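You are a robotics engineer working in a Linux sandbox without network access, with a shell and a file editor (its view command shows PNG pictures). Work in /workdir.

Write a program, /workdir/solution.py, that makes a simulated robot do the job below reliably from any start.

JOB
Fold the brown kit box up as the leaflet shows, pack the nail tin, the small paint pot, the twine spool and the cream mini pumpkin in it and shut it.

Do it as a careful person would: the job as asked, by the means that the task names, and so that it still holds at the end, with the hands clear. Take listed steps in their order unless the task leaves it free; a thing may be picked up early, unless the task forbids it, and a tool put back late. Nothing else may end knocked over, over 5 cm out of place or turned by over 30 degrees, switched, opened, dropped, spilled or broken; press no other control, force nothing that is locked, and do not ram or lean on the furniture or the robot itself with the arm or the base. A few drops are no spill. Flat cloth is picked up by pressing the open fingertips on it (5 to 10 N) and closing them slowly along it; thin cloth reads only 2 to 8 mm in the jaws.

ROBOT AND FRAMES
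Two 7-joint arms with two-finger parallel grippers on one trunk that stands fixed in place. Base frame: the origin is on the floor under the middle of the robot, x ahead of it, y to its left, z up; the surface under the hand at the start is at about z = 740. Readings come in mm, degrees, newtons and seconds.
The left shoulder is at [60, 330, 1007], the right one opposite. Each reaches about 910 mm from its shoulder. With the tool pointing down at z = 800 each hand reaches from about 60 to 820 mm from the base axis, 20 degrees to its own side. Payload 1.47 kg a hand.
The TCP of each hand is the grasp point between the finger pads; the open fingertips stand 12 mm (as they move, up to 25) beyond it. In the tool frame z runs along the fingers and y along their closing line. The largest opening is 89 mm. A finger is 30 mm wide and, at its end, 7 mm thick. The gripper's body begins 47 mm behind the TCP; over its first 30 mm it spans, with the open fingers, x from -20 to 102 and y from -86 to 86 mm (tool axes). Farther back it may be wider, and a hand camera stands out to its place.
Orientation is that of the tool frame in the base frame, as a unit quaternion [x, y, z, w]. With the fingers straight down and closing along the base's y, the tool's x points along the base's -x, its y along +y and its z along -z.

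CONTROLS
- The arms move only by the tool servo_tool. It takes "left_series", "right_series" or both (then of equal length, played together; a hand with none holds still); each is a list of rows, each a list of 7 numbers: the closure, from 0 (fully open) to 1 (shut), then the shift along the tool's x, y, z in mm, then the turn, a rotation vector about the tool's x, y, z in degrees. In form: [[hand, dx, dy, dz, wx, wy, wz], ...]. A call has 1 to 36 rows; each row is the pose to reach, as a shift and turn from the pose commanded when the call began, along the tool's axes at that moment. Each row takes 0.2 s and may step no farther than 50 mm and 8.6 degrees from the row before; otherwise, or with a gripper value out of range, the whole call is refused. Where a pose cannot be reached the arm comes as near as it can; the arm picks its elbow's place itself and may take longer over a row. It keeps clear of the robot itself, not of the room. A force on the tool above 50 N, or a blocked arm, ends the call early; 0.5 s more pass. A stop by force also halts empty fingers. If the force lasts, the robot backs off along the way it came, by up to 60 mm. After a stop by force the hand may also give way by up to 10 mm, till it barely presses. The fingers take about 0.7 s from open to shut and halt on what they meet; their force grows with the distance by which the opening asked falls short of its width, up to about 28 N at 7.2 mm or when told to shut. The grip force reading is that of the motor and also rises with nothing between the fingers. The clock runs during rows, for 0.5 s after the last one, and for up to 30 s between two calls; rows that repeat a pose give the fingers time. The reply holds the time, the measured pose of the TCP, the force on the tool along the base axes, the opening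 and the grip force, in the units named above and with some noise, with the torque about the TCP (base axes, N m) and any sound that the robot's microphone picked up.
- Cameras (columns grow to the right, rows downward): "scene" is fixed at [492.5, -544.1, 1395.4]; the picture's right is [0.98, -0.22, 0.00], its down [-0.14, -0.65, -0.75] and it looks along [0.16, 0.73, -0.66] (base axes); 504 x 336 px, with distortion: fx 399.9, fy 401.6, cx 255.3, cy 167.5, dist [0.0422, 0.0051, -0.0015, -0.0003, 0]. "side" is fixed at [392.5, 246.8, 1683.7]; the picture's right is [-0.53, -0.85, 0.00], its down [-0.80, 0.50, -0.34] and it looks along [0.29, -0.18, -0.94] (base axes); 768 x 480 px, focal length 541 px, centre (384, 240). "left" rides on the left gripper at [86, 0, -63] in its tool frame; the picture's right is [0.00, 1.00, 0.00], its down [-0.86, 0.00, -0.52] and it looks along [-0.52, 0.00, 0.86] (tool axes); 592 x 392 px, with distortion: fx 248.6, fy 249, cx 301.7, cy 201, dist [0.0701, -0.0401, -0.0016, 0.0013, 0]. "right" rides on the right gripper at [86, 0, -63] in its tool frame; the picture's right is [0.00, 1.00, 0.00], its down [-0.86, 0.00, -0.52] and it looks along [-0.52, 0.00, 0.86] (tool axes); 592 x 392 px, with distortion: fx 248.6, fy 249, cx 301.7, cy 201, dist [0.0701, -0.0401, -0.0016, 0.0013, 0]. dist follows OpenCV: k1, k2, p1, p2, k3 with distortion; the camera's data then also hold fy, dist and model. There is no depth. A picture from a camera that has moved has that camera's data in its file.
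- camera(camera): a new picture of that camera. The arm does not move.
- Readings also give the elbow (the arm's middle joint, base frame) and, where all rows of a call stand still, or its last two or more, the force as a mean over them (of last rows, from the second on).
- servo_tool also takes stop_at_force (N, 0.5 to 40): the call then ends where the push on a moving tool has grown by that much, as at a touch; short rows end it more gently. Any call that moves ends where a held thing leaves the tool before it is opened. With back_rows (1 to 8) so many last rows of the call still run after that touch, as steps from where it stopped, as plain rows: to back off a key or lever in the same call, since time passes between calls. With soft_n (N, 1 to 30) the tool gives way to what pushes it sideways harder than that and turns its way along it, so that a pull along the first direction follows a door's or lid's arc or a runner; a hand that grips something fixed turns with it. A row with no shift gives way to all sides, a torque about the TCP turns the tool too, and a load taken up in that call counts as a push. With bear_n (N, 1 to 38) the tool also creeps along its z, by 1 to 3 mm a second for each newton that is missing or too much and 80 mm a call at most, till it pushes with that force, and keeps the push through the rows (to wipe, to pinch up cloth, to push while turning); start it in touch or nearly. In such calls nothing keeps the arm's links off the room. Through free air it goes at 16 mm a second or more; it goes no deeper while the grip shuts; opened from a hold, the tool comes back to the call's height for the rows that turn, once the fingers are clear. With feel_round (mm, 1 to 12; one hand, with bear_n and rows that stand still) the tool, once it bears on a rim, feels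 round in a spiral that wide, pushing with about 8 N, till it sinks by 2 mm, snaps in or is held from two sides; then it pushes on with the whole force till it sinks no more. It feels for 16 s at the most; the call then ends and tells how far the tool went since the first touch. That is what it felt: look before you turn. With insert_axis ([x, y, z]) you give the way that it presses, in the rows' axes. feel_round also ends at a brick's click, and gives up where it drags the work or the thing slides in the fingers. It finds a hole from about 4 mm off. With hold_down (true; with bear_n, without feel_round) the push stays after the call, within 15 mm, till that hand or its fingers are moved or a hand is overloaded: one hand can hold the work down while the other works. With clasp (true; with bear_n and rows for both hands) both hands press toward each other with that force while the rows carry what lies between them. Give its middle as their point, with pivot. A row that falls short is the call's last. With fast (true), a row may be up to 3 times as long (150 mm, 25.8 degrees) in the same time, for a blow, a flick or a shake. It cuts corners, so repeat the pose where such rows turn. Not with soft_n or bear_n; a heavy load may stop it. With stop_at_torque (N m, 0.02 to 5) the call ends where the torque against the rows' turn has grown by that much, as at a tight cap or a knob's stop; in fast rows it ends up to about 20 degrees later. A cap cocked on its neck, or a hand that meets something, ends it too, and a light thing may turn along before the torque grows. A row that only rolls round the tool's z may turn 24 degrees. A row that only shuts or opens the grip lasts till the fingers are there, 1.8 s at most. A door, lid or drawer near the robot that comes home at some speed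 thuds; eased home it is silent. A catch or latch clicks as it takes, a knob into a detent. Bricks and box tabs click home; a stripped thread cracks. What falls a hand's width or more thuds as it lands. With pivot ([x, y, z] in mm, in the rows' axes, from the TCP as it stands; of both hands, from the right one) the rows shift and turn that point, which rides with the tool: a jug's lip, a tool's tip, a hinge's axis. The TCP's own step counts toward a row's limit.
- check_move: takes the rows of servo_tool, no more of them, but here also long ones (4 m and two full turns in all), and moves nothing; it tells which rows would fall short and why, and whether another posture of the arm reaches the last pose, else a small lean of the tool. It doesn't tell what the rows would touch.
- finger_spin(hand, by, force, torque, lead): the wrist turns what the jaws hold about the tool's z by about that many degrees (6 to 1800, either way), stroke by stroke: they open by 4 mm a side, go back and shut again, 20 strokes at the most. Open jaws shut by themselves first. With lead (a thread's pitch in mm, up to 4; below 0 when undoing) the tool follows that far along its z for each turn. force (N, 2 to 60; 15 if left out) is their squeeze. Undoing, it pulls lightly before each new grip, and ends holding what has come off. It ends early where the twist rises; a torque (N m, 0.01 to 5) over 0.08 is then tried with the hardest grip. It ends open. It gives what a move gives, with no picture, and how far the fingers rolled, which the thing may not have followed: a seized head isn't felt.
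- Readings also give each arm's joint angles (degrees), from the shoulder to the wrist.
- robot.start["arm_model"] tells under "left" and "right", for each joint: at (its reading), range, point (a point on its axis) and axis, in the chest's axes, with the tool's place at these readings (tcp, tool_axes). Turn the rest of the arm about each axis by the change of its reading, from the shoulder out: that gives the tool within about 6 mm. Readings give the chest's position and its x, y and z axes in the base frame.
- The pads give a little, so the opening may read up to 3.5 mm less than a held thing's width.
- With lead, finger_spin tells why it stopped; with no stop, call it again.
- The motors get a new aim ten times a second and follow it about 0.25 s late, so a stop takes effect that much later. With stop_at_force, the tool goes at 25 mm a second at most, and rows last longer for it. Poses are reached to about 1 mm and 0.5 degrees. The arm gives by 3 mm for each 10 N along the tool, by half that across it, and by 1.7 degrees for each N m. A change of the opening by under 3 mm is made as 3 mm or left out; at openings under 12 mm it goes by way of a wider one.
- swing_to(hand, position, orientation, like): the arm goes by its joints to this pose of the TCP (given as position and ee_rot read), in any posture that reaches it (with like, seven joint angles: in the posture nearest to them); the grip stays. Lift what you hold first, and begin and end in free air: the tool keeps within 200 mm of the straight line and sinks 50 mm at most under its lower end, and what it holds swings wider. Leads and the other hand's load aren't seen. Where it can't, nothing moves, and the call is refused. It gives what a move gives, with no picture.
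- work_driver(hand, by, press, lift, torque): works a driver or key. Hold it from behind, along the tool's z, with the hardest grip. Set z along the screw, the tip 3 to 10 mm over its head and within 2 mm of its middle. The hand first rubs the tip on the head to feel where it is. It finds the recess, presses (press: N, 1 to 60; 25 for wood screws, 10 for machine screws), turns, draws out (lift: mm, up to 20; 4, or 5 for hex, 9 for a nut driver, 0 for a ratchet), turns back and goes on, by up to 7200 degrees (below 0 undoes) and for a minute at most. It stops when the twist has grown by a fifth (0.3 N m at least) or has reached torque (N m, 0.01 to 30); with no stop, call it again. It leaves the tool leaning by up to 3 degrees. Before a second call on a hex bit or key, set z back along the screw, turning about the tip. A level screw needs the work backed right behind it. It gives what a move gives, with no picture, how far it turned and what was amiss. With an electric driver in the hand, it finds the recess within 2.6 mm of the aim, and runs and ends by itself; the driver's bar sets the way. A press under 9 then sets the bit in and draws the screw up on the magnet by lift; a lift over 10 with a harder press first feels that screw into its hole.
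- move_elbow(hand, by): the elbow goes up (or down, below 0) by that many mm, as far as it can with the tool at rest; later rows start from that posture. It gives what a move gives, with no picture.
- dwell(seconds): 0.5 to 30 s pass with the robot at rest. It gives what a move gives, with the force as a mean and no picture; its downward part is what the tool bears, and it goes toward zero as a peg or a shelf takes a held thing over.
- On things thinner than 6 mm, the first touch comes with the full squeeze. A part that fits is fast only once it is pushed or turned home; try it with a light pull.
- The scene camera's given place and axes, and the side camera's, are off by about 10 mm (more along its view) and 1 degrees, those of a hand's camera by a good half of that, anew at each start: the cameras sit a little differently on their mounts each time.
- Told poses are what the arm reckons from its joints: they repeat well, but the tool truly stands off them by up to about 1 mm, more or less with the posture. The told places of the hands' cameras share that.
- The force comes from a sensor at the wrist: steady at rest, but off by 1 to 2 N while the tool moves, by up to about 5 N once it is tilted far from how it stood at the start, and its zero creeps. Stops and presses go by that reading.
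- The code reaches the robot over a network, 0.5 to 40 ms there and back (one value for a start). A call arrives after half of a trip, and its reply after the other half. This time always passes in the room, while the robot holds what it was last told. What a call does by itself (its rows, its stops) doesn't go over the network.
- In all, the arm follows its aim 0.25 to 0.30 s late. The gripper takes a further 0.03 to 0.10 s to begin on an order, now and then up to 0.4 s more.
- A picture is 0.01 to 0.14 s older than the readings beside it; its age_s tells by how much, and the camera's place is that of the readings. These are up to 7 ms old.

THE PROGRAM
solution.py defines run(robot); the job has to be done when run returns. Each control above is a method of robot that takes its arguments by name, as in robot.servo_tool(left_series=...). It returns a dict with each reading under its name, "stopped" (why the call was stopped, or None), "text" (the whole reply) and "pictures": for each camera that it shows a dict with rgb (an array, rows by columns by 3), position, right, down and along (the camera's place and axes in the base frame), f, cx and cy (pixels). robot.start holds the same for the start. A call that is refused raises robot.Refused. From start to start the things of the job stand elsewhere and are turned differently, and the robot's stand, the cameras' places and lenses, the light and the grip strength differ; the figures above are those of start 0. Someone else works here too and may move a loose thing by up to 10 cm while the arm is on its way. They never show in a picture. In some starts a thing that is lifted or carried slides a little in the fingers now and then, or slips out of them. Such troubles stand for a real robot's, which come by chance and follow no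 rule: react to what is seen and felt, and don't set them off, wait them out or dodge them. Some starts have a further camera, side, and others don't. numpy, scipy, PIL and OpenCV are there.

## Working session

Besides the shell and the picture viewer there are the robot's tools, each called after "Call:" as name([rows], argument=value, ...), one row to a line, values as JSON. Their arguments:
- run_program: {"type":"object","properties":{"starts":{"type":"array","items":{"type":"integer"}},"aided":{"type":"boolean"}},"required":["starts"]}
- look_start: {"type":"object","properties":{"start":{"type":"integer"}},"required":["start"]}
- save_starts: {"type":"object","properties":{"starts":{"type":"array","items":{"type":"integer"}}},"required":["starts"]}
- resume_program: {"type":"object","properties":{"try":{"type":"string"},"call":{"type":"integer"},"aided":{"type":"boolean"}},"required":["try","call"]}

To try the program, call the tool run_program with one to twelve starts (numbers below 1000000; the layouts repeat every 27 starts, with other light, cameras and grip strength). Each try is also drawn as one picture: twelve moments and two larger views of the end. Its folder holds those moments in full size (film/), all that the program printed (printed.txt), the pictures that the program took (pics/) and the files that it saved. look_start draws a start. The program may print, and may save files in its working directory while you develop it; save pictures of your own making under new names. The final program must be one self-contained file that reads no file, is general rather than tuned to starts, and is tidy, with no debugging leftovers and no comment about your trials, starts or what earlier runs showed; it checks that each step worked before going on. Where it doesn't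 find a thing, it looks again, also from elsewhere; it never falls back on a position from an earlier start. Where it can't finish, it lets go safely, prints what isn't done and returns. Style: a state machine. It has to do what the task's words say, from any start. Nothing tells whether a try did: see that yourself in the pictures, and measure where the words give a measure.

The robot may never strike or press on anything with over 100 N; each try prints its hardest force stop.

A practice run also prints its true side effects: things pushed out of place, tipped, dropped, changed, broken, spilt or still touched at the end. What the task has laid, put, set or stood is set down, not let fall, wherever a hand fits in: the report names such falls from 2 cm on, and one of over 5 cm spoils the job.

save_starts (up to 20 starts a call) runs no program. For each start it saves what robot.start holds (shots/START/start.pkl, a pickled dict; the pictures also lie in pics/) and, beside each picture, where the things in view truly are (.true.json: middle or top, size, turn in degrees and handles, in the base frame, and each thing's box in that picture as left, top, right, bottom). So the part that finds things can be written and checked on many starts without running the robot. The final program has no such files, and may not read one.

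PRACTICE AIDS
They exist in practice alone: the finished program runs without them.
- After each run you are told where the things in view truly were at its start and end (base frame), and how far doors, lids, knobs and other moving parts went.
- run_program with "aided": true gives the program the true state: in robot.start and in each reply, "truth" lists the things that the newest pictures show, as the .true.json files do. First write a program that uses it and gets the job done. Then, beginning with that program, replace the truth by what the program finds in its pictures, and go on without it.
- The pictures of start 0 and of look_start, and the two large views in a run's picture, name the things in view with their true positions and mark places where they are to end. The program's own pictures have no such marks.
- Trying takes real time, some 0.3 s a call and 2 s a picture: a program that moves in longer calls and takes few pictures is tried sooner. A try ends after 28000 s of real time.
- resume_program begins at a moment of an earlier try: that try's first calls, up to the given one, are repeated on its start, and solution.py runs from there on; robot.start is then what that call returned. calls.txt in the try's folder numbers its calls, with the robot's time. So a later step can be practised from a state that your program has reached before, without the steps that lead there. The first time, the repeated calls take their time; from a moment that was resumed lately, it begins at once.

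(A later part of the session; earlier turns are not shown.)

Call:
run_program(starts=[55,54,56,58,59,60,61,63], aided=true)

```text
start 55: the program ran to its end; ended at 899 s after 670 calls; force stops 0; side effects: kit twine was dropped, not set down; kit paint was dropped, not set down; small paint pot was let fall 8 cm into its place; twine spool was let fall 8 cm into its place; picture: runs/064_start55/film.png
truly, at the start (base frame, mm): brown kit box middle [566.0, 70.0, 741.0], turned -10.0 degrees; nail tin middle [787.0, 191.0, 753.0], turned 19.0 degrees; brown kit box inside top [566.0, 72.0, 743.0], turned -10.0 degrees; small paint pot middle [813.0, 27.0, 757.0], turned -53.0 degrees; twine spool middle [768.0, -116.0, 757.0], turned 27.0 degrees; cream mini pumpkin middle [606.0, -188.0, 758.0], turned 150.0 degrees; brown kit box left back ear middle [476.0, 193.0, 741.0], turned to 0.0 degrees (shut 90.0, open 0.0); brown kit box left side middle [457.0, 90.0, 741.0], turned to 0.0 degrees (shut 90.0, open 0.0); brown kit box inner wall middle [537.0, -87.0, 741.0], turned to 0.0 degrees (shut 90.0, open 0.0); brown kit box left front ear middle [438.0, -16.0, 741.0], turned to -0.0 degrees (shut 90.0, open 0.0); brown kit box wall top middle [542.0, -61.0, 741.0], turned to -0.0 degrees (shut 90.0, open 0.0); brown kit box left lid wing middle [504.0, 294.0, 741.0], turned to 0.0 degrees (shut 90.0, open 0.0); brown kit box back wall middle [585.0, 174.0, 741.0], turned to -0.0 degrees (shut 90.0, open 0.0); brown kit box front wall middle [547.0, -34.0, 741.0], turned to -0.0 degrees (shut 90.0, open 0.0); brown kit box lid middle [603.0, 273.0, 741.0], turned to 0.0 degrees (shut 90.0, open 0.0); brown kit box right front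 ear middle [655.0, -55.0, 741.0], turned to -0.0 degrees (shut 90.0, open 0.0)
truly, at the end (base frame, mm): brown kit box middle [513.0, -59.0, 741.0], turned 3.0 degrees; nail tin middle [474.0, -25.0, 756.0], turned 98.0 degrees; brown kit box inside top [513.0, -57.0, 743.0], turned 3.0 degrees; small paint pot middle [636.0, -82.0, 758.0], turned -74.0 degrees; twine spool middle [620.0, -38.0, 762.0], turned -95.0 degrees; cream mini pumpkin middle [547.0, -20.0, 761.0], turned -26.0 degrees; brown kit box right side middle [600.0, -55.0, 766.0], turned to 88.8 degrees (shut 90.0, open 0.0); brown kit box right front ear middle [574.0, -134.0, 766.0], turned to 89.6 degrees (shut 90.0, open 0.0); brown kit box wall top middle [517.0, -137.0, 790.0], turned to 81.8 degrees (shut 90.0, open 0.0); brown kit box right back ear middle [569.0, 19.0, 766.0], turned to 95.9 degrees (shut 90.0, open 0.0); brown kit box inner wall middle [516.0, -134.0, 767.0], turned to 97.2 degrees (shut 90.0, open 0.0); brown kit box front wall middle [517.0, -141.0, 766.0], turned to 89.5 degrees (shut 90.0, open 0.0); brown kit box back wall middle [507.0, 46.0, 746.0], turned to 11.6 degrees (shut 90.0, open 0.0); brown kit box left back ear middle [449.0, 14.0, 766.0], turned to 95.2 degrees (shut 90.0, open 0.0); brown kit box left side middle [426.0, -63.0, 766.0], turned to 89.5 degrees (shut 90.0, open 0.0); brown kit box right lid wing middle [590.0, 149.0, 783.0], turned to 71.4 degrees (shut 90.0, open 0.0)
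truly, parts that move: brown kit box left back ear turns from 90 (shut) to 0 (open) degrees: 0 at the start, 0 to 167.4 on the way, 95.2 at the end; brown kit box left side turns from 90 (shut) to 0 (open) degrees: 0 at the start, 0 to 133.8 on the way, 89.5 at the end; brown kit box inner wall turns from 90 (shut) to 0 (open) degrees: 0 at the start, 0 to 111.3 on the way, 97.2 at the end; brown kit box left front ear turns from 90 (shut) to 0 (open) degrees: -0 at the start, -0 to 146.1 on the way, 89.6 at the end; brown kit box wall top turns from 90 (shut) to 0 (open) degrees: -0 at the start, -0 to 84.1 on the way, 81.8 at the end; brown kit box left lid wing turns from 90 (shut) to 0 (open) degrees: 0 at the start, 0 to 126.8 on the way, 67.4 at the end; brown kit box back wall turns from 90 (shut) to 0 (open) degrees: -0 at the start, -1 to 32.6 on the way, 11.6 at the end; brown kit box front wall turns from 90 (shut) to 0 (open) degrees: -0 at the start, -0 to 90.3 on the way, 89.5 at the end

start 54: the program ran to its end; ended at 1090 s after 719 calls; force stops 0; side effects: kit twine was dropped, not set down; kit paint was dropped, not set down; small paint pot was let fall 8 cm into its place; twine spool was let fall 7 cm into its place; picture: runs/064_start54/film.png
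truly, at the start (base frame, mm): brown kit box middle [584.0, 162.0, 741.0], turned 154.0 degrees; nail tin middle [778.0, 329.0, 753.0], turned -77.0 degrees; brown kit box inside top [584.0, 160.0, 743.0], turned 154.0 degrees; small paint pot middle [748.0, 50.0, 757.0], turned 87.0 degrees; twine spool middle [813.0, 159.0, 757.0], turned 169.0 degrees; cream mini pumpkin middle [835.0, -13.0, 758.0], turned -25.0 degrees; brown kit box lid flap middle [452.0, -110.0, 741.0], turned to 0.0 degrees (shut 90.0, open 0.0); brown kit box lid middle [494.0, -24.0, 741.0], turned to -0.0 degrees (shut 90.0, open 0.0); brown kit box right front ear middle [532.0, 307.0, 741.0], turned to -0.0 degrees (shut 90.0, open 0.0); brown kit box right side middle [485.0, 210.0, 741.0], turned to 0.0 degrees (shut 90.0, open 0.0); brown kit box left lid wing middle [583.0, -70.0, 741.0], turned to 0.0 degrees (shut 90.0, open 0.0); brown kit box right lid wing middle [402.0, 18.0, 741.0], turned to 0.0 degrees (shut 90.0, open 0.0); brown kit box right back ear middle [439.0, 116.0, 741.0], turned to 0.0 degrees (shut 90.0, open 0.0); brown kit box front wall middle [631.0, 257.0, 741.0], turned to -0.0 degrees (shut 90.0, open 0.0); brown kit box back wall middle [538.0, 67.0, 741.0], turned to -0.0 degrees (shut 90.0, open 0.0); brown kit box wall top middle [643.0, 282.0, 741.0], turned to -0.0 degrees (shut 90.0, open 0.0)
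truly, at the end (base frame, mm): brown kit box middle [509.0, 65.0, 741.0], turned 180.0 degrees; nail tin middle [545.0, 34.0, 756.0], turned -158.0 degrees; brown kit box inside top [509.0, 63.0, 743.0], turned 180.0 degrees; small paint pot middle [676.0, 52.0, 758.0], turned 78.0 degrees; twine spool middle [490.0, 81.0, 765.0], turned -116.0 degrees; cream mini pumpkin middle [472.0, 27.0, 761.0], turned -66.0 degrees; brown kit box left side middle [596.0, 65.0, 766.0], turned to 88.8 degrees (shut 90.0, open 0.0); brown kit box left back ear middle [569.0, -9.0, 766.0], turned to 99.1 degrees (shut 90.0, open 0.0); brown kit box left front ear middle [567.0, 143.0, 766.0], turned to 89.6 degrees (shut 90.0, open 0.0); brown kit box lid flap middle [508.0, -216.0, 792.0], turned to 79.4 degrees (shut 90.0, open 0.0); brown kit box wall top middle [509.0, 143.0, 790.0], turned to 79.4 degrees (shut 90.0, open 0.0); brown kit box inner wall middle [509.0, 139.0, 767.0], turned to 99.6 degrees (shut 90.0, open 0.0); brown kit box front wall middle [509.0, 147.0, 766.0], turned to 89.5 degrees (shut 90.0, open 0.0); brown kit box left lid wing middle [596.0, -141.0, 779.0], turned to 71.3 degrees (shut 90.0, open 0.0); brown kit box back wall middle [509.0, -41.0, 746.0], turned to 10.1 degrees (shut 90.0, open 0.0); brown kit box right lid wing middle [421.0, -140.0, 779.0], turned to 71.8 degrees (shut 90.0, open 0.0)
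truly, parts that move: brown kit box lid flap turns from 90 (shut) to 0 (open) degrees: 0 at the start, 0 to 139.5 on the way, 79.4 at the end; brown kit box lid turns from 90 (shut) to 0 (open) degrees: -0 at the start, -2.6 to 14.5 on the way, -1.5 at the end; brown kit box right front ear turns from 90 (shut) to 0 (open) degrees: -0 at the start, -0 to 145.9 on the way, 89.6 at the end; brown kit box right side turns from 90 (shut) to 0 (open) degrees: 0 at the start, 0 to 132.5 on the way, 88.8 at the end; brown kit box left lid wing turns from 90 (shut) to 0 (open) degrees: 0 at the start, 0 to 126.1 on the way, 71.3 at the end; brown kit box right lid wing turns from 90 (shut) to 0 (open) degrees: 0 at the start, 0 to 127 on the way, 71.8 at the end; brown kit box right back ear turns from 90 (shut) to 0 (open) degrees: 0 at the start, -0.4 to 161.6 on the way, 92.9 at the end; brown kit box front wall turns from 90 (shut) to 0 (open) degrees: -0 at the start, -0 to 90.2 on the way, 89.5 at the end

start 56: the program ran to its end; ended at 897 s after 584 calls; force stops 0; side effects: kit pumpkin was dropped, not set down; nail tin was let fall 5 cm into its place; cream mini pumpkin was let fall 7 cm into its place; picture: runs/064_start56/film.png
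truly, at the start (base frame, mm): brown kit box middle [596.0, 140.0, 741.0], turned 169.0 degrees; nail tin middle [722.0, 450.0, 753.0], turned 172.0 degrees; brown kit box inside top [595.0, 138.0, 743.0], turned 169.0 degrees; small paint pot middle [796.0, 221.0, 757.0], turned 12.0 degrees; twine spool middle [817.0, 28.0, 757.0], turned 148.0 degrees; cream mini pumpkin middle [782.0, -93.0, 758.0], turned 87.0 degrees; brown kit box right lid wing middle [457.0, -46.0, 741.0], turned to 0.0 degrees (shut 90.0, open 0.0); brown kit box lid flap middle [538.0, -157.0, 741.0], turned to 0.0 degrees (shut 90.0, open 0.0); brown kit box lid middle [556.0, -63.0, 741.0], turned to 0.0 degrees (shut 90.0, open 0.0); brown kit box right back ear middle [467.0, 58.0, 741.0], turned to 0.0 degrees (shut 90.0, open 0.0); brown kit box back wall middle [575.0, 36.0, 741.0], turned to -0.0 degrees (shut 90.0, open 0.0); brown kit box left lid wing middle [654.0, -85.0, 741.0], turned to 0.0 degrees (shut 90.0, open 0.0); brown kit box right front ear middle [508.0, 266.0, 741.0], turned to -0.0 degrees (shut 90.0, open 0.0); brown kit box right side middle [487.0, 161.0, 741.0], turned to 0.0 degrees (shut 90.0, open 0.0); brown kit box left back ear middle [684.0, 15.0, 741.0], turned to 0.0 degrees (shut 90.0, open 0.0); brown kit box front wall middle [616.0, 244.0, 741.0], turned to -0.0 degrees (shut 90.0, open 0.0)
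truly, at the end (base frame, mm): brown kit box inside top [511.0, 66.0, 743.0], turned 180.0 degrees; brown kit box wall top middle [511.0, 146.0, 789.0], turned to 93.4 degrees (shut 90.0, open 0.0); brown kit box front wall middle [511.0, 150.0, 766.0], turned to 89.4 degrees (shut 90.0, open 0.0); brown kit box lid flap middle [511.0, 139.0, 767.0], turned to 88.3 degrees (shut 90.0, open 0.0); brown kit box inner wall middle [511.0, 142.0, 765.0], turned to 85.7 degrees (shut 90.0, open 0.0); brown kit box lid middle [511.0, 62.0, 788.0], turned to 91.7 degrees (shut 90.0, open 0.0); brown kit box back wall middle [510.0, -14.0, 766.0], turned to 89.3 degrees (shut 90.0, open 0.0); brown kit box left lid wing middle [593.0, 65.0, 770.0], turned to 87.8 degrees (shut 90.0, open 0.0); brown kit box left side middle [597.0, 67.0, 766.0], turned to 89.8 degrees (shut 90.0, open 0.0); brown kit box right lid wing middle [428.0, 65.0, 770.0], turned to 87.8 degrees (shut 90.0, open 0.0); brown kit box right side middle [424.0, 68.0, 766.0], turned to 89.6 degrees (shut 90.0, open 0.0); napkin holder middle [580.0, -455.0, 774.0], turned -90.0 degrees; kit box leaflet middle [971.0, 142.0, 873.0], turned -91.0 degrees
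truly, parts that move: brown kit box right lid wing turns from 90 (shut) to 0 (open) degrees: 0 at the start, 0 to 126.6 on the way, 87.8 at the end; brown kit box lid flap turns from 90 (shut) to 0 (open) degrees: 0 at the start, 0 to 139.9 on the way, 88.3 at the end; brown kit box lid turns from 90 (shut) to 0 (open) degrees: 0 at the start, -1.9 to 91.7 on the way, 91.7 at the end; brown kit box right back ear turns from 90 (shut) to 0 (open) degrees: 0 at the start, -0.7 to 168.3 on the way, 89.6 at the end; brown kit box back wall turns from 90 (shut) to 0 (open) degrees: -0 at the start, -0.6 to 90.7 on the way, 89.3 at the end; brown kit box left lid wing turns from 90 (shut) to 0 (open) degrees: 0 at the start, 0 to 126.4 on the way, 87.8 at the end; brown kit box right front ear turns from 90 (shut) to 0 (open) degrees: -0 at the start, -0.7 to 146.2 on the way, 89.6 at the end; brown kit box right side turns from 90 (shut) to 0 (open) degrees: 0 at the start, 0 to 134.5 on the way, 89.6 at the end

start 58: the program ran to its end; ended at 789 s after 483 calls; force stops 0; side effects: none; picture: runs/064_start58/film.png
truly, at the start (base frame, mm): brown kit box middle [588.0, 112.0, 741.0], turned 175.0 degrees; nail tin middle [755.0, 387.0, 753.0], turned -47.0 degrees; brown kit box inside top [588.0, 110.0, 743.0], turned 175.0 degrees; small paint pot middle [804.0, 223.0, 757.0], turned -28.0 degrees; twine spool middle [806.0, 101.0, 757.0], turned -81.0 degrees; cream mini pumpkin middle [781.0, -18.0, 758.0], turned 113.0 degrees; brown kit box right lid wing middle [471.0, -89.0, 741.0], turned to 0.0 degrees (shut 90.0, open 0.0); brown kit box right back ear middle [469.0, 16.0, 741.0], turned to 0.0 degrees (shut 90.0, open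 0.0); brown kit box lid middle [571.0, -94.0, 741.0], turned to 0.0 degrees (shut 90.0, open 0.0); brown kit box back wall middle [579.0, 7.0, 741.0], turned to -0.0 degrees (shut 90.0, open 0.0); brown kit box right front ear middle [486.0, 228.0, 741.0], turned to -0.0 degrees (shut 90.0, open 0.0); brown kit box lid flap middle [564.0, -189.0, 741.0], turned to 0.0 degrees (shut 90.0, open 0.0); brown kit box right side middle [478.0, 121.0, 741.0], turned to 0.0 degrees (shut 90.0, open 0.0); brown kit box left lid wing middle [671.0, -105.0, 741.0], turned to 0.0 degrees (shut 90.0, open 0.0); brown kit box front wall middle [596.0, 218.0, 741.0], turned to -0.0 degrees (shut 90.0, open 0.0); brown kit box wall top middle [599.0, 245.0, 741.0], turned to -0.0 degrees (shut 90.0, open 0.0)
truly, at the end (base frame, mm): brown kit box inside top [508.0, 68.0, 743.0], turned 179.0 degrees; brown kit box wall top middle [509.0, 149.0, 790.0], turned to 82.1 degrees (shut 90.0, open 0.0); brown kit box front wall middle [509.0, 152.0, 766.0], turned to 89.4 degrees (shut 90.0, open 0.0); brown kit box lid flap middle [509.0, 142.0, 768.0], turned to 90.1 degrees (shut 90.0, open 0.0); brown kit box inner wall middle [509.0, 145.0, 767.0], turned to 96.9 degrees (shut 90.0, open 0.0); brown kit box lid middle [508.0, 65.0, 789.0], turned to 90.2 degrees (shut 90.0, open 0.0); brown kit box back wall middle [506.0, -11.0, 766.0], turned to 90.4 degrees (shut 90.0, open 0.0); brown kit box left lid wing middle [590.0, 67.0, 770.0], turned to 87.7 degrees (shut 90.0, open 0.0); brown kit box left side middle [595.0, 68.0, 766.0], turned to 89.2 degrees (shut 90.0, open 0.0); brown kit box right lid wing middle [425.0, 70.0, 770.0], turned to 87.7 degrees (shut 90.0, open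 0.0); brown kit box right side middle [421.0, 72.0, 766.0], turned to 89.3 degrees (shut 90.0, open 0.0); napkin holder middle [580.0, -455.0, 774.0], turned -90.0 degrees; kit box leaflet middle [965.0, 97.0, 873.0], turned -91.0 degrees
truly, parts that move: brown kit box right lid wing turns from 90 (shut) to 0 (open) degrees: 0 at the start, 0 to 126.8 on the way, 87.7 at the end; brown kit box right back ear turns from 90 (shut) to 0 (open) degrees: 0 at the start, -1.1 to 165.4 on the way, 93.8 at the end; brown kit box lid turns from 90 (shut) to 0 (open) degrees: 0 at the start, -1.7 to 90.2 on the way, 90.2 at the end; brown kit box back wall turns from 90 (shut) to 0 (open) degrees: -0 at the start, -0.3 to 90.7 on the way, 90.4 at the end; brown kit box right front ear turns from 90 (shut) to 0 (open) degrees: -0 at the start, -1.1 to 146.9 on the way, 89.6 at the end; brown kit box lid flap turns from 90 (shut) to 0 (open) degrees: 0 at the start, 0 to 139.3 on the way, 90.1 at the end; brown kit box right side turns from 90 (shut) to 0 (open) degrees: 0 at the start, 0 to 134.8 on the way, 89.3 at the end; brown kit box left lid wing turns from 90 (shut) to 0 (open) degrees: 0 at the start, 0 to 126.2 on the way, 87.7 at the end

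start 59: the program ran to its end; ended at 811 s after 559 calls; force stops 0; side effects: kit twine was dropped, not set down; twine spool was let fall 8 cm into its place; picture: runs/064_start59/film.png
truly, at the start (base frame, mm): brown kit box middle [613.0, 75.0, 741.0], turned 162.0 degrees; nail tin middle [801.0, 246.0, 753.0], turned 151.0 degrees; brown kit box inside top [613.0, 73.0, 743.0], turned 162.0 degrees; small paint pot middle [773.0, -63.0, 757.0], turned 14.0 degrees; twine spool middle [743.0, -185.0, 757.0], turned 129.0 degrees; cream mini pumpkin middle [855.0, -82.0, 758.0], turned -141.0 degrees; brown kit box right front ear middle [542.0, 211.0, 741.0], turned to -0.0 degrees (shut 90.0, open 0.0); brown kit box right side middle [508.0, 109.0, 741.0], turned to 0.0 degrees (shut 90.0, open 0.0); brown kit box lid flap middle [518.0, -212.0, 741.0], turned to 0.0 degrees (shut 90.0, open 0.0); brown kit box right lid wing middle [452.0, -93.0, 741.0], turned to 0.0 degrees (shut 90.0, open 0.0); brown kit box lid middle [548.0, -121.0, 741.0], turned to 0.0 degrees (shut 90.0, open 0.0); brown kit box front wall middle [646.0, 175.0, 741.0], turned to -0.0 degrees (shut 90.0, open 0.0); brown kit box wall top middle [655.0, 201.0, 741.0], turned to -0.0 degrees (shut 90.0, open 0.0); brown kit box inner wall middle [663.0, 227.0, 741.0], turned to 0.0 degrees (shut 90.0, open 0.0); brown kit box right back ear middle [475.0, 9.0, 741.0], turned to 0.0 degrees (shut 90.0, open 0.0); brown kit box left lid wing middle [643.0, -156.0, 741.0], turned to 0.0 degrees (shut 90.0, open 0.0)
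truly, at the end (base frame, mm): brown kit box middle [509.0, 67.0, 741.0], turned -180.0 degrees; nail tin middle [547.0, 33.0, 756.0], turned 74.0 degrees; brown kit box inside top [509.0, 65.0, 743.0], turned -180.0 degrees; small paint pot middle [474.0, 88.0, 761.0], turned 103.0 degrees; twine spool middle [502.0, 2.0, 765.0], turned 145.0 degrees; cream mini pumpkin middle [476.0, 43.0, 760.0], turned 116.0 degrees; brown kit box right back ear middle [451.0, -9.0, 765.0], turned to 95.3 degrees (shut 90.0, open 0.0); brown kit box right side middle [424.0, 66.0, 766.0], turned to 91.6 degrees (shut 90.0, open 0.0); brown kit box lid flap middle [511.0, -213.0, 795.0], turned to 79.3 degrees (shut 90.0, open 0.0); brown kit box right lid wing middle [423.0, -138.0, 781.0], turned to 71.7 degrees (shut 90.0, open 0.0); brown kit box back wall middle [510.0, -38.0, 746.0], turned to 11.0 degrees (shut 90.0, open 0.0); brown kit box wall top middle [509.0, 145.0, 790.0], turned to 81.1 degrees (shut 90.0, open 0.0); brown kit box left back ear middle [569.0, -9.0, 766.0], turned to 93.6 degrees (shut 90.0, open 0.0); brown kit box right front ear middle [452.0, 145.0, 765.0], turned to 89.6 degrees (shut 90.0, open 0.0); brown kit box inner wall middle [509.0, 142.0, 767.0], turned to 97.9 degrees (shut 90.0, open 0.0); brown kit box lid middle [510.0, -137.0, 763.0], turned to -1.5 degrees (shut 90.0, open 0.0)
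truly, parts that move: brown kit box right front ear turns from 90 (shut) to 0 (open) degrees: -0 at the start, -0 to 146 on the way, 89.6 at the end; brown kit box right side turns from 90 (shut) to 0 (open) degrees: 0 at the start, 0 to 134 on the way, 91.6 at the end; brown kit box lid flap turns from 90 (shut) to 0 (open) degrees: 0 at the start, 0 to 139.6 on the way, 79.3 at the end; brown kit box right lid wing turns from 90 (shut) to 0 (open) degrees: 0 at the start, 0 to 126.7 on the way, 71.7 at the end; brown kit box lid turns from 90 (shut) to 0 (open) degrees: 0 at the start, -2.3 to 14 on the way, -1.5 at the end; brown kit box front wall turns from 90 (shut) to 0 (open) degrees: -0 at the start, -0 to 90.5 on the way, 89.5 at the end; brown kit box wall top turns from 90 (shut) to 0 (open) degrees: -0 at the start, -0 to 83.4 on the way, 81.1 at the end; brown kit box inner wall turns from 90 (shut) to 0 (open) degrees: 0 at the start, 0 to 111.8 on the way, 97.9 at the end

start 60: the program ran to its end; ended at 795 s after 501 calls; force stops 0; side effects: none; picture: runs/064_start60/film.png
truly, at the start (base frame, mm): brown kit box middle [575.0, 189.0, 741.0], turned 164.0 degrees; nail tin middle [814.0, 194.0, 753.0], turned -35.0 degrees; brown kit box inside top [575.0, 187.0, 743.0], turned 164.0 degrees; small paint pot middle [691.0, -50.0, 757.0], turned 160.0 degrees; twine spool middle [781.0, 76.0, 757.0], turned -11.0 degrees; cream mini pumpkin middle [810.0, -169.0, 758.0], turned 17.0 degrees; brown kit box right side middle [469.0, 219.0, 741.0], turned to 0.0 degrees (shut 90.0, open 0.0); napkin holder middle [580.0, -555.0, 774.0], turned -90.0 degrees; brown kit box right front ear middle [498.0, 322.0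, 741.0], turned to -0.0 degrees (shut 90.0, open 0.0); brown kit box right back ear middle [440.0, 118.0, 741.0], turned to 0.0 degrees (shut 90.0, open 0.0); brown kit box front wall middle [604.0, 290.0, 741.0], turned to -0.0 degrees (shut 90.0, open 0.0); brown kit box back wall middle [546.0, 87.0, 741.0], turned to -0.0 degrees (shut 90.0, open 0.0); brown kit box wall top middle [612.0, 317.0, 741.0], turned to -0.0 degrees (shut 90.0, open 0.0); brown kit box inner wall middle [619.0, 343.0, 741.0], turned to 0.0 degrees (shut 90.0, open 0.0); brown kit box right lid wing middle [421.0, 15.0, 741.0], turned to 0.0 degrees (shut 90.0, open 0.0); brown kit box left side middle [682.0, 158.0, 741.0], turned to 0.0 degrees (shut 90.0, open 0.0)
truly, at the end (base frame, mm): brown kit box middle [507.0, 68.0, 741.0], turned -180.0 degrees; brown kit box inside top [507.0, 67.0, 743.0], turned -180.0 degrees; brown kit box wall top middle [506.0, 147.0, 790.0], turned to 82.6 degrees (shut 90.0, open 0.0); brown kit box lid flap middle [506.0, 139.0, 770.0], turned to 89.1 degrees (shut 90.0, open 0.0); brown kit box front wall middle [506.0, 150.0, 766.0], turned to 89.4 degrees (shut 90.0, open 0.0); brown kit box inner wall middle [506.0, 143.0, 767.0], turned to 96.5 degrees (shut 90.0, open 0.0); brown kit box lid middle [507.0, 63.0, 789.0], turned to 90.9 degrees (shut 90.0, open 0.0); brown kit box back wall middle [507.0, -14.0, 766.0], turned to 89.1 degrees (shut 90.0, open 0.0); brown kit box left lid wing middle [589.0, 66.0, 771.0], turned to 87.6 degrees (shut 90.0, open 0.0); brown kit box left side middle [593.0, 69.0, 766.0], turned to 89.1 degrees (shut 90.0, open 0.0); brown kit box right lid wing middle [424.0, 65.0, 771.0], turned to 87.8 degrees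 (shut 90.0, open 0.0); brown kit box right side middle [420.0, 68.0, 766.0], turned to 89.7 degrees (shut 90.0, open 0.0); stake side middle [585.0, 550.0, 769.0], turned -90.0 degrees; wheel rack middle [585.0, 580.0, 748.0], turned -90.0 degrees; large wheel middle [527.0, 610.0, 775.0], turned 180.0 degrees
truly, parts that move: brown kit box right side turns from 90 (shut) to 0 (open) degrees: 0 at the start, 0 to 136.8 on the way, 89.7 at the end; brown kit box right front ear turns from 90 (shut) to 0 (open) degrees: -0 at the start, -4.8 to 145.7 on the way, 89.6 at the end; brown kit box right back ear turns from 90 (shut) to 0 (open) degrees: 0 at the start, -4.8 to 172 on the way, 98 at the end; brown kit box front wall turns from 90 (shut) to 0 (open) degrees: -0 at the start, -0 to 90.4 on the way, 89.4 at the end; brown kit box back wall turns from 90 (shut) to 0 (open) degrees: -0 at the start, -0.6 to 90.6 on the way, 89.1 at the end; brown kit box wall top turns from 90 (shut) to 0 (open) degrees: -0 at the start, -0 to 84.6 on the way, 82.6 at the end; brown kit box inner wall turns from 90 (shut) to 0 (open) degrees: 0 at the start, 0 to 111 on the way, 96.5 at the end; brown kit box right lid wing turns from 90 (shut) to 0 (open) degrees: 0 at the start, -0.3 to 126.7 on the way, 87.8 at the end

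start 61: the program ran to its end; ended at 800 s after 517 calls; force stops 0; side effects: kit paint was dropped, not set down; small paint pot was let fall 7 cm into its place; picture: runs/064_start61/film.png
truly, at the start (base frame, mm): brown kit box middle [534.0, -58.0, 741.0], turned 177.0 degrees; nail tin middle [828.0, 58.0, 753.0], turned 180.0 degrees; brown kit box inside top [534.0, -60.0, 743.0], turned 177.0 degrees; small paint pot middle [743.0, 19.0, 757.0], turned 83.0 degrees; twine spool middle [794.0, -303.0, 757.0], turned 88.0 degrees; cream mini pumpkin middle [790.0, -132.0, 758.0], turned 21.0 degrees; brown kit box right lid wing middle [422.0, -262.0, 741.0], turned to 0.0 degrees (shut 90.0, open 0.0); brown kit box right back ear middle [418.0, -157.0, 741.0], turned to 0.0 degrees (shut 90.0, open 0.0); brown kit box lid middle [523.0, -264.0, 741.0], turned to 0.0 degrees (shut 90.0, open 0.0); brown kit box back wall middle [528.0, -164.0, 741.0], turned to -0.0 degrees (shut 90.0, open 0.0); brown kit box right front ear middle [429.0, 55.0, 741.0], turned to -0.0 degrees (shut 90.0, open 0.0); brown kit box lid flap middle [518.0, -360.0, 741.0], turned to 0.0 degrees (shut 90.0, open 0.0); brown kit box inner wall middle [542.0, 102.0, 741.0], turned to 0.0 degrees (shut 90.0, open 0.0); brown kit box wall top middle [541.0, 75.0, 741.0], turned to -0.0 degrees (shut 90.0, open 0.0); brown kit box right side middle [423.0, -52.0, 741.0], turned to 0.0 degrees (shut 90.0, open 0.0); brown kit box front wall middle [539.0, 47.0, 741.0], turned to -0.0 degrees (shut 90.0, open 0.0)
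truly, at the end (base frame, mm): brown kit box inside top [509.0, 69.0, 743.0], turned -180.0 degrees; brown kit box wall top middle [508.0, 149.0, 790.0], turned to 79.7 degrees (shut 90.0, open 0.0); brown kit box front wall middle [508.0, 153.0, 766.0], turned to 89.5 degrees (shut 90.0, open 0.0); brown kit box inner wall middle [508.0, 145.0, 767.0], turned to 99.3 degrees (shut 90.0, open 0.0); brown kit box lid flap middle [508.0, 142.0, 768.0], turned to 90.1 degrees (shut 90.0, open 0.0); brown kit box lid middle [509.0, 66.0, 788.0], turned to 90.2 degrees (shut 90.0, open 0.0); brown kit box back wall middle [509.0, -11.0, 766.0], turned to 90.6 degrees (shut 90.0, open 0.0); brown kit box left lid wing middle [591.0, 70.0, 770.0], turned to 87.7 degrees (shut 90.0, open 0.0); brown kit box left side middle [595.0, 72.0, 766.0], turned to 89.3 degrees (shut 90.0, open 0.0); brown kit box right lid wing middle [426.0, 68.0, 770.0], turned to 87.8 degrees (shut 90.0, open 0.0); brown kit box right side middle [422.0, 70.0, 766.0], turned to 89.9 degrees (shut 90.0, open 0.0); stake side middle [585.0, 450.0, 769.0], turned -90.0 degrees; wheel rack middle [585.0, 480.0, 748.0], turned -90.0 degrees; large wheel middle [527.0, 510.0, 775.0], turned 180.0 degrees; small wheel middle [637.0, 510.0, 769.0], turned 0.0 degrees; wagon pumpkin middle [745.0, 480.0, 766.0], turned -90.0 degrees
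truly, parts that move: brown kit box right lid wing turns from 90 (shut) to 0 (open) degrees: 0 at the start, -0.2 to 126.2 on the way, 87.8 at the end; brown kit box right back ear turns from 90 (shut) to 0 (open) degrees: 0 at the start, -1.4 to 171.5 on the way, 97.3 at the end; brown kit box lid turns from 90 (shut) to 0 (open) degrees: 0 at the start, -2.9 to 90.2 on the way, 90.2 at the end; brown kit box back wall turns from 90 (shut) to 0 (open) degrees: -0 at the start, -0.8 to 90.8 on the way, 90.6 at the end; brown kit box right front ear turns from 90 (shut) to 0 (open) degrees: -0 at the start, -1.4 to 146.2 on the way, 89.6 at the end; brown kit box lid flap turns from 90 (shut) to 0 (open) degrees: 0 at the start, 0 to 139.8 on the way, 90.1 at the end; brown kit box inner wall turns from 90 (shut) to 0 (open) degrees: 0 at the start, 0 to 111.1 on the way, 99.3 at the end; brown kit box wall top turns from 90 (shut) to 0 (open) degrees: -0 at the start, -0 to 81.8 on the way, 79.7 at the end

start 63: the program ran to its end; ended at 912 s after 621 calls; force stops 0; side effects: none; picture: runs/064_start63/film.png
truly, at the start (base frame, mm): brown kit box middle [580.0, 142.0, 741.0], turned -170.0 degrees; nail tin middle [751.0, 357.0, 753.0], turned 110.0 degrees; brown kit box inside top [580.0, 140.0, 743.0], turned -170.0 degrees; small paint pot middle [819.0, -66.0, 757.0], turned -114.0 degrees; twine spool middle [807.0, 36.0, 757.0], turned 106.0 degrees; cream mini pumpkin middle [792.0, 194.0, 758.0], turned -35.0 degrees; brown kit box right front ear middle [451.0, 228.0, 741.0], turned to -0.0 degrees (shut 90.0, open 0.0); brown kit box wall top middle [556.0, 273.0, 741.0], turned to -0.0 degrees (shut 90.0, open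 0.0); brown kit box inner wall middle [551.0, 299.0, 741.0], turned to 0.0 degrees (shut 90.0, open 0.0); brown kit box front wall middle [560.0, 246.0, 741.0], turned to -0.0 degrees (shut 90.0, open 0.0); brown kit box right side middle [471.0, 122.0, 741.0], turned to 0.0 degrees (shut 90.0, open 0.0); brown kit box right back ear middle [490.0, 18.0, 741.0], turned to 0.0 degrees (shut 90.0, open 0.0); brown kit box right lid wing middle [519.0, -82.0, 741.0], turned to 0.0 degrees (shut 90.0, open 0.0); brown kit box left front ear middle [669.0, 268.0, 741.0], turned to -0.0 degrees (shut 90.0, open 0.0); brown kit box back wall middle [599.0, 38.0, 741.0], turned to -0.0 degrees (shut 90.0, open 0.0); brown kit box lid middle [617.0, -61.0, 741.0], turned to 0.0 degrees (shut 90.0, open 0.0)
truly, at the end (base frame, mm): brown kit box middle [511.0, 63.0, 741.0], turned 178.0 degrees; brown kit box inside top [511.0, 61.0, 743.0], turned 178.0 degrees; brown kit box wall top middle [514.0, 141.0, 790.0], turned to 78.8 degrees (shut 90.0, open 0.0); brown kit box front wall middle [514.0, 144.0, 766.0], turned to 89.5 degrees (shut 90.0, open 0.0); brown kit box inner wall middle [514.0, 137.0, 767.0], turned to 100.1 degrees (shut 90.0, open 0.0); brown kit box lid flap middle [514.0, 134.0, 768.0], turned to 90.3 degrees (shut 90.0, open 0.0); brown kit box lid middle [511.0, 58.0, 789.0], turned to 90.0 degrees (shut 90.0, open 0.0); brown kit box back wall middle [508.0, -19.0, 766.0], turned to 90.6 degrees (shut 90.0, open 0.0); brown kit box left lid wing middle [594.0, 58.0, 770.0], turned to 87.7 degrees (shut 90.0, open 0.0); brown kit box left side middle [598.0, 59.0, 766.0], turned to 89.3 degrees (shut 90.0, open 0.0); brown kit box right side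 middle [424.0, 66.0, 766.0], turned to 89.4 degrees (shut 90.0, open 0.0); napkin holder middle [580.0, -455.0, 774.0], turned -90.0 degrees; kit box leaflet middle [974.0, 150.0, 873.0], turned -90.0 degrees
truly, parts that move: brown kit box right front ear turns from 90 (shut) to 0 (open) degrees: -0 at the start, -0.8 to 146.7 on the way, 89.6 at the end; brown kit box wall top turns from 90 (shut) to 0 (open) degrees: -0 at the start, -0 to 81.4 on the way, 78.8 at the end; brown kit box inner wall turns from 90 (shut) to 0 (open) degrees: 0 at the start, 0 to 114.4 on the way, 100.1 at the end; brown kit box front wall turns from 90 (shut) to 0 (open) degrees: -0 at the start, -0 to 90.4 on the way, 89.5 at the end; brown kit box right side turns from 90 (shut) to 0 (open) degrees: 0 at the start, 0 to 134.6 on the way, 89.4 at the end; brown kit box right back ear turns from 90 (shut) to 0 (open) degrees: 0 at the start, -0.7 to 163.8 on the way, 94.7 at the end; brown kit box right lid wing turns from 90 (shut) to 0 (open) degrees: 0 at the start, 0 to 126.6 on the way, 87.7 at the end; brown kit box left front ear turns from 90 (shut) to 0 (open) degrees: -0 at the start, -1.5 to 145.7 on the way, 89.6 at the end
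```

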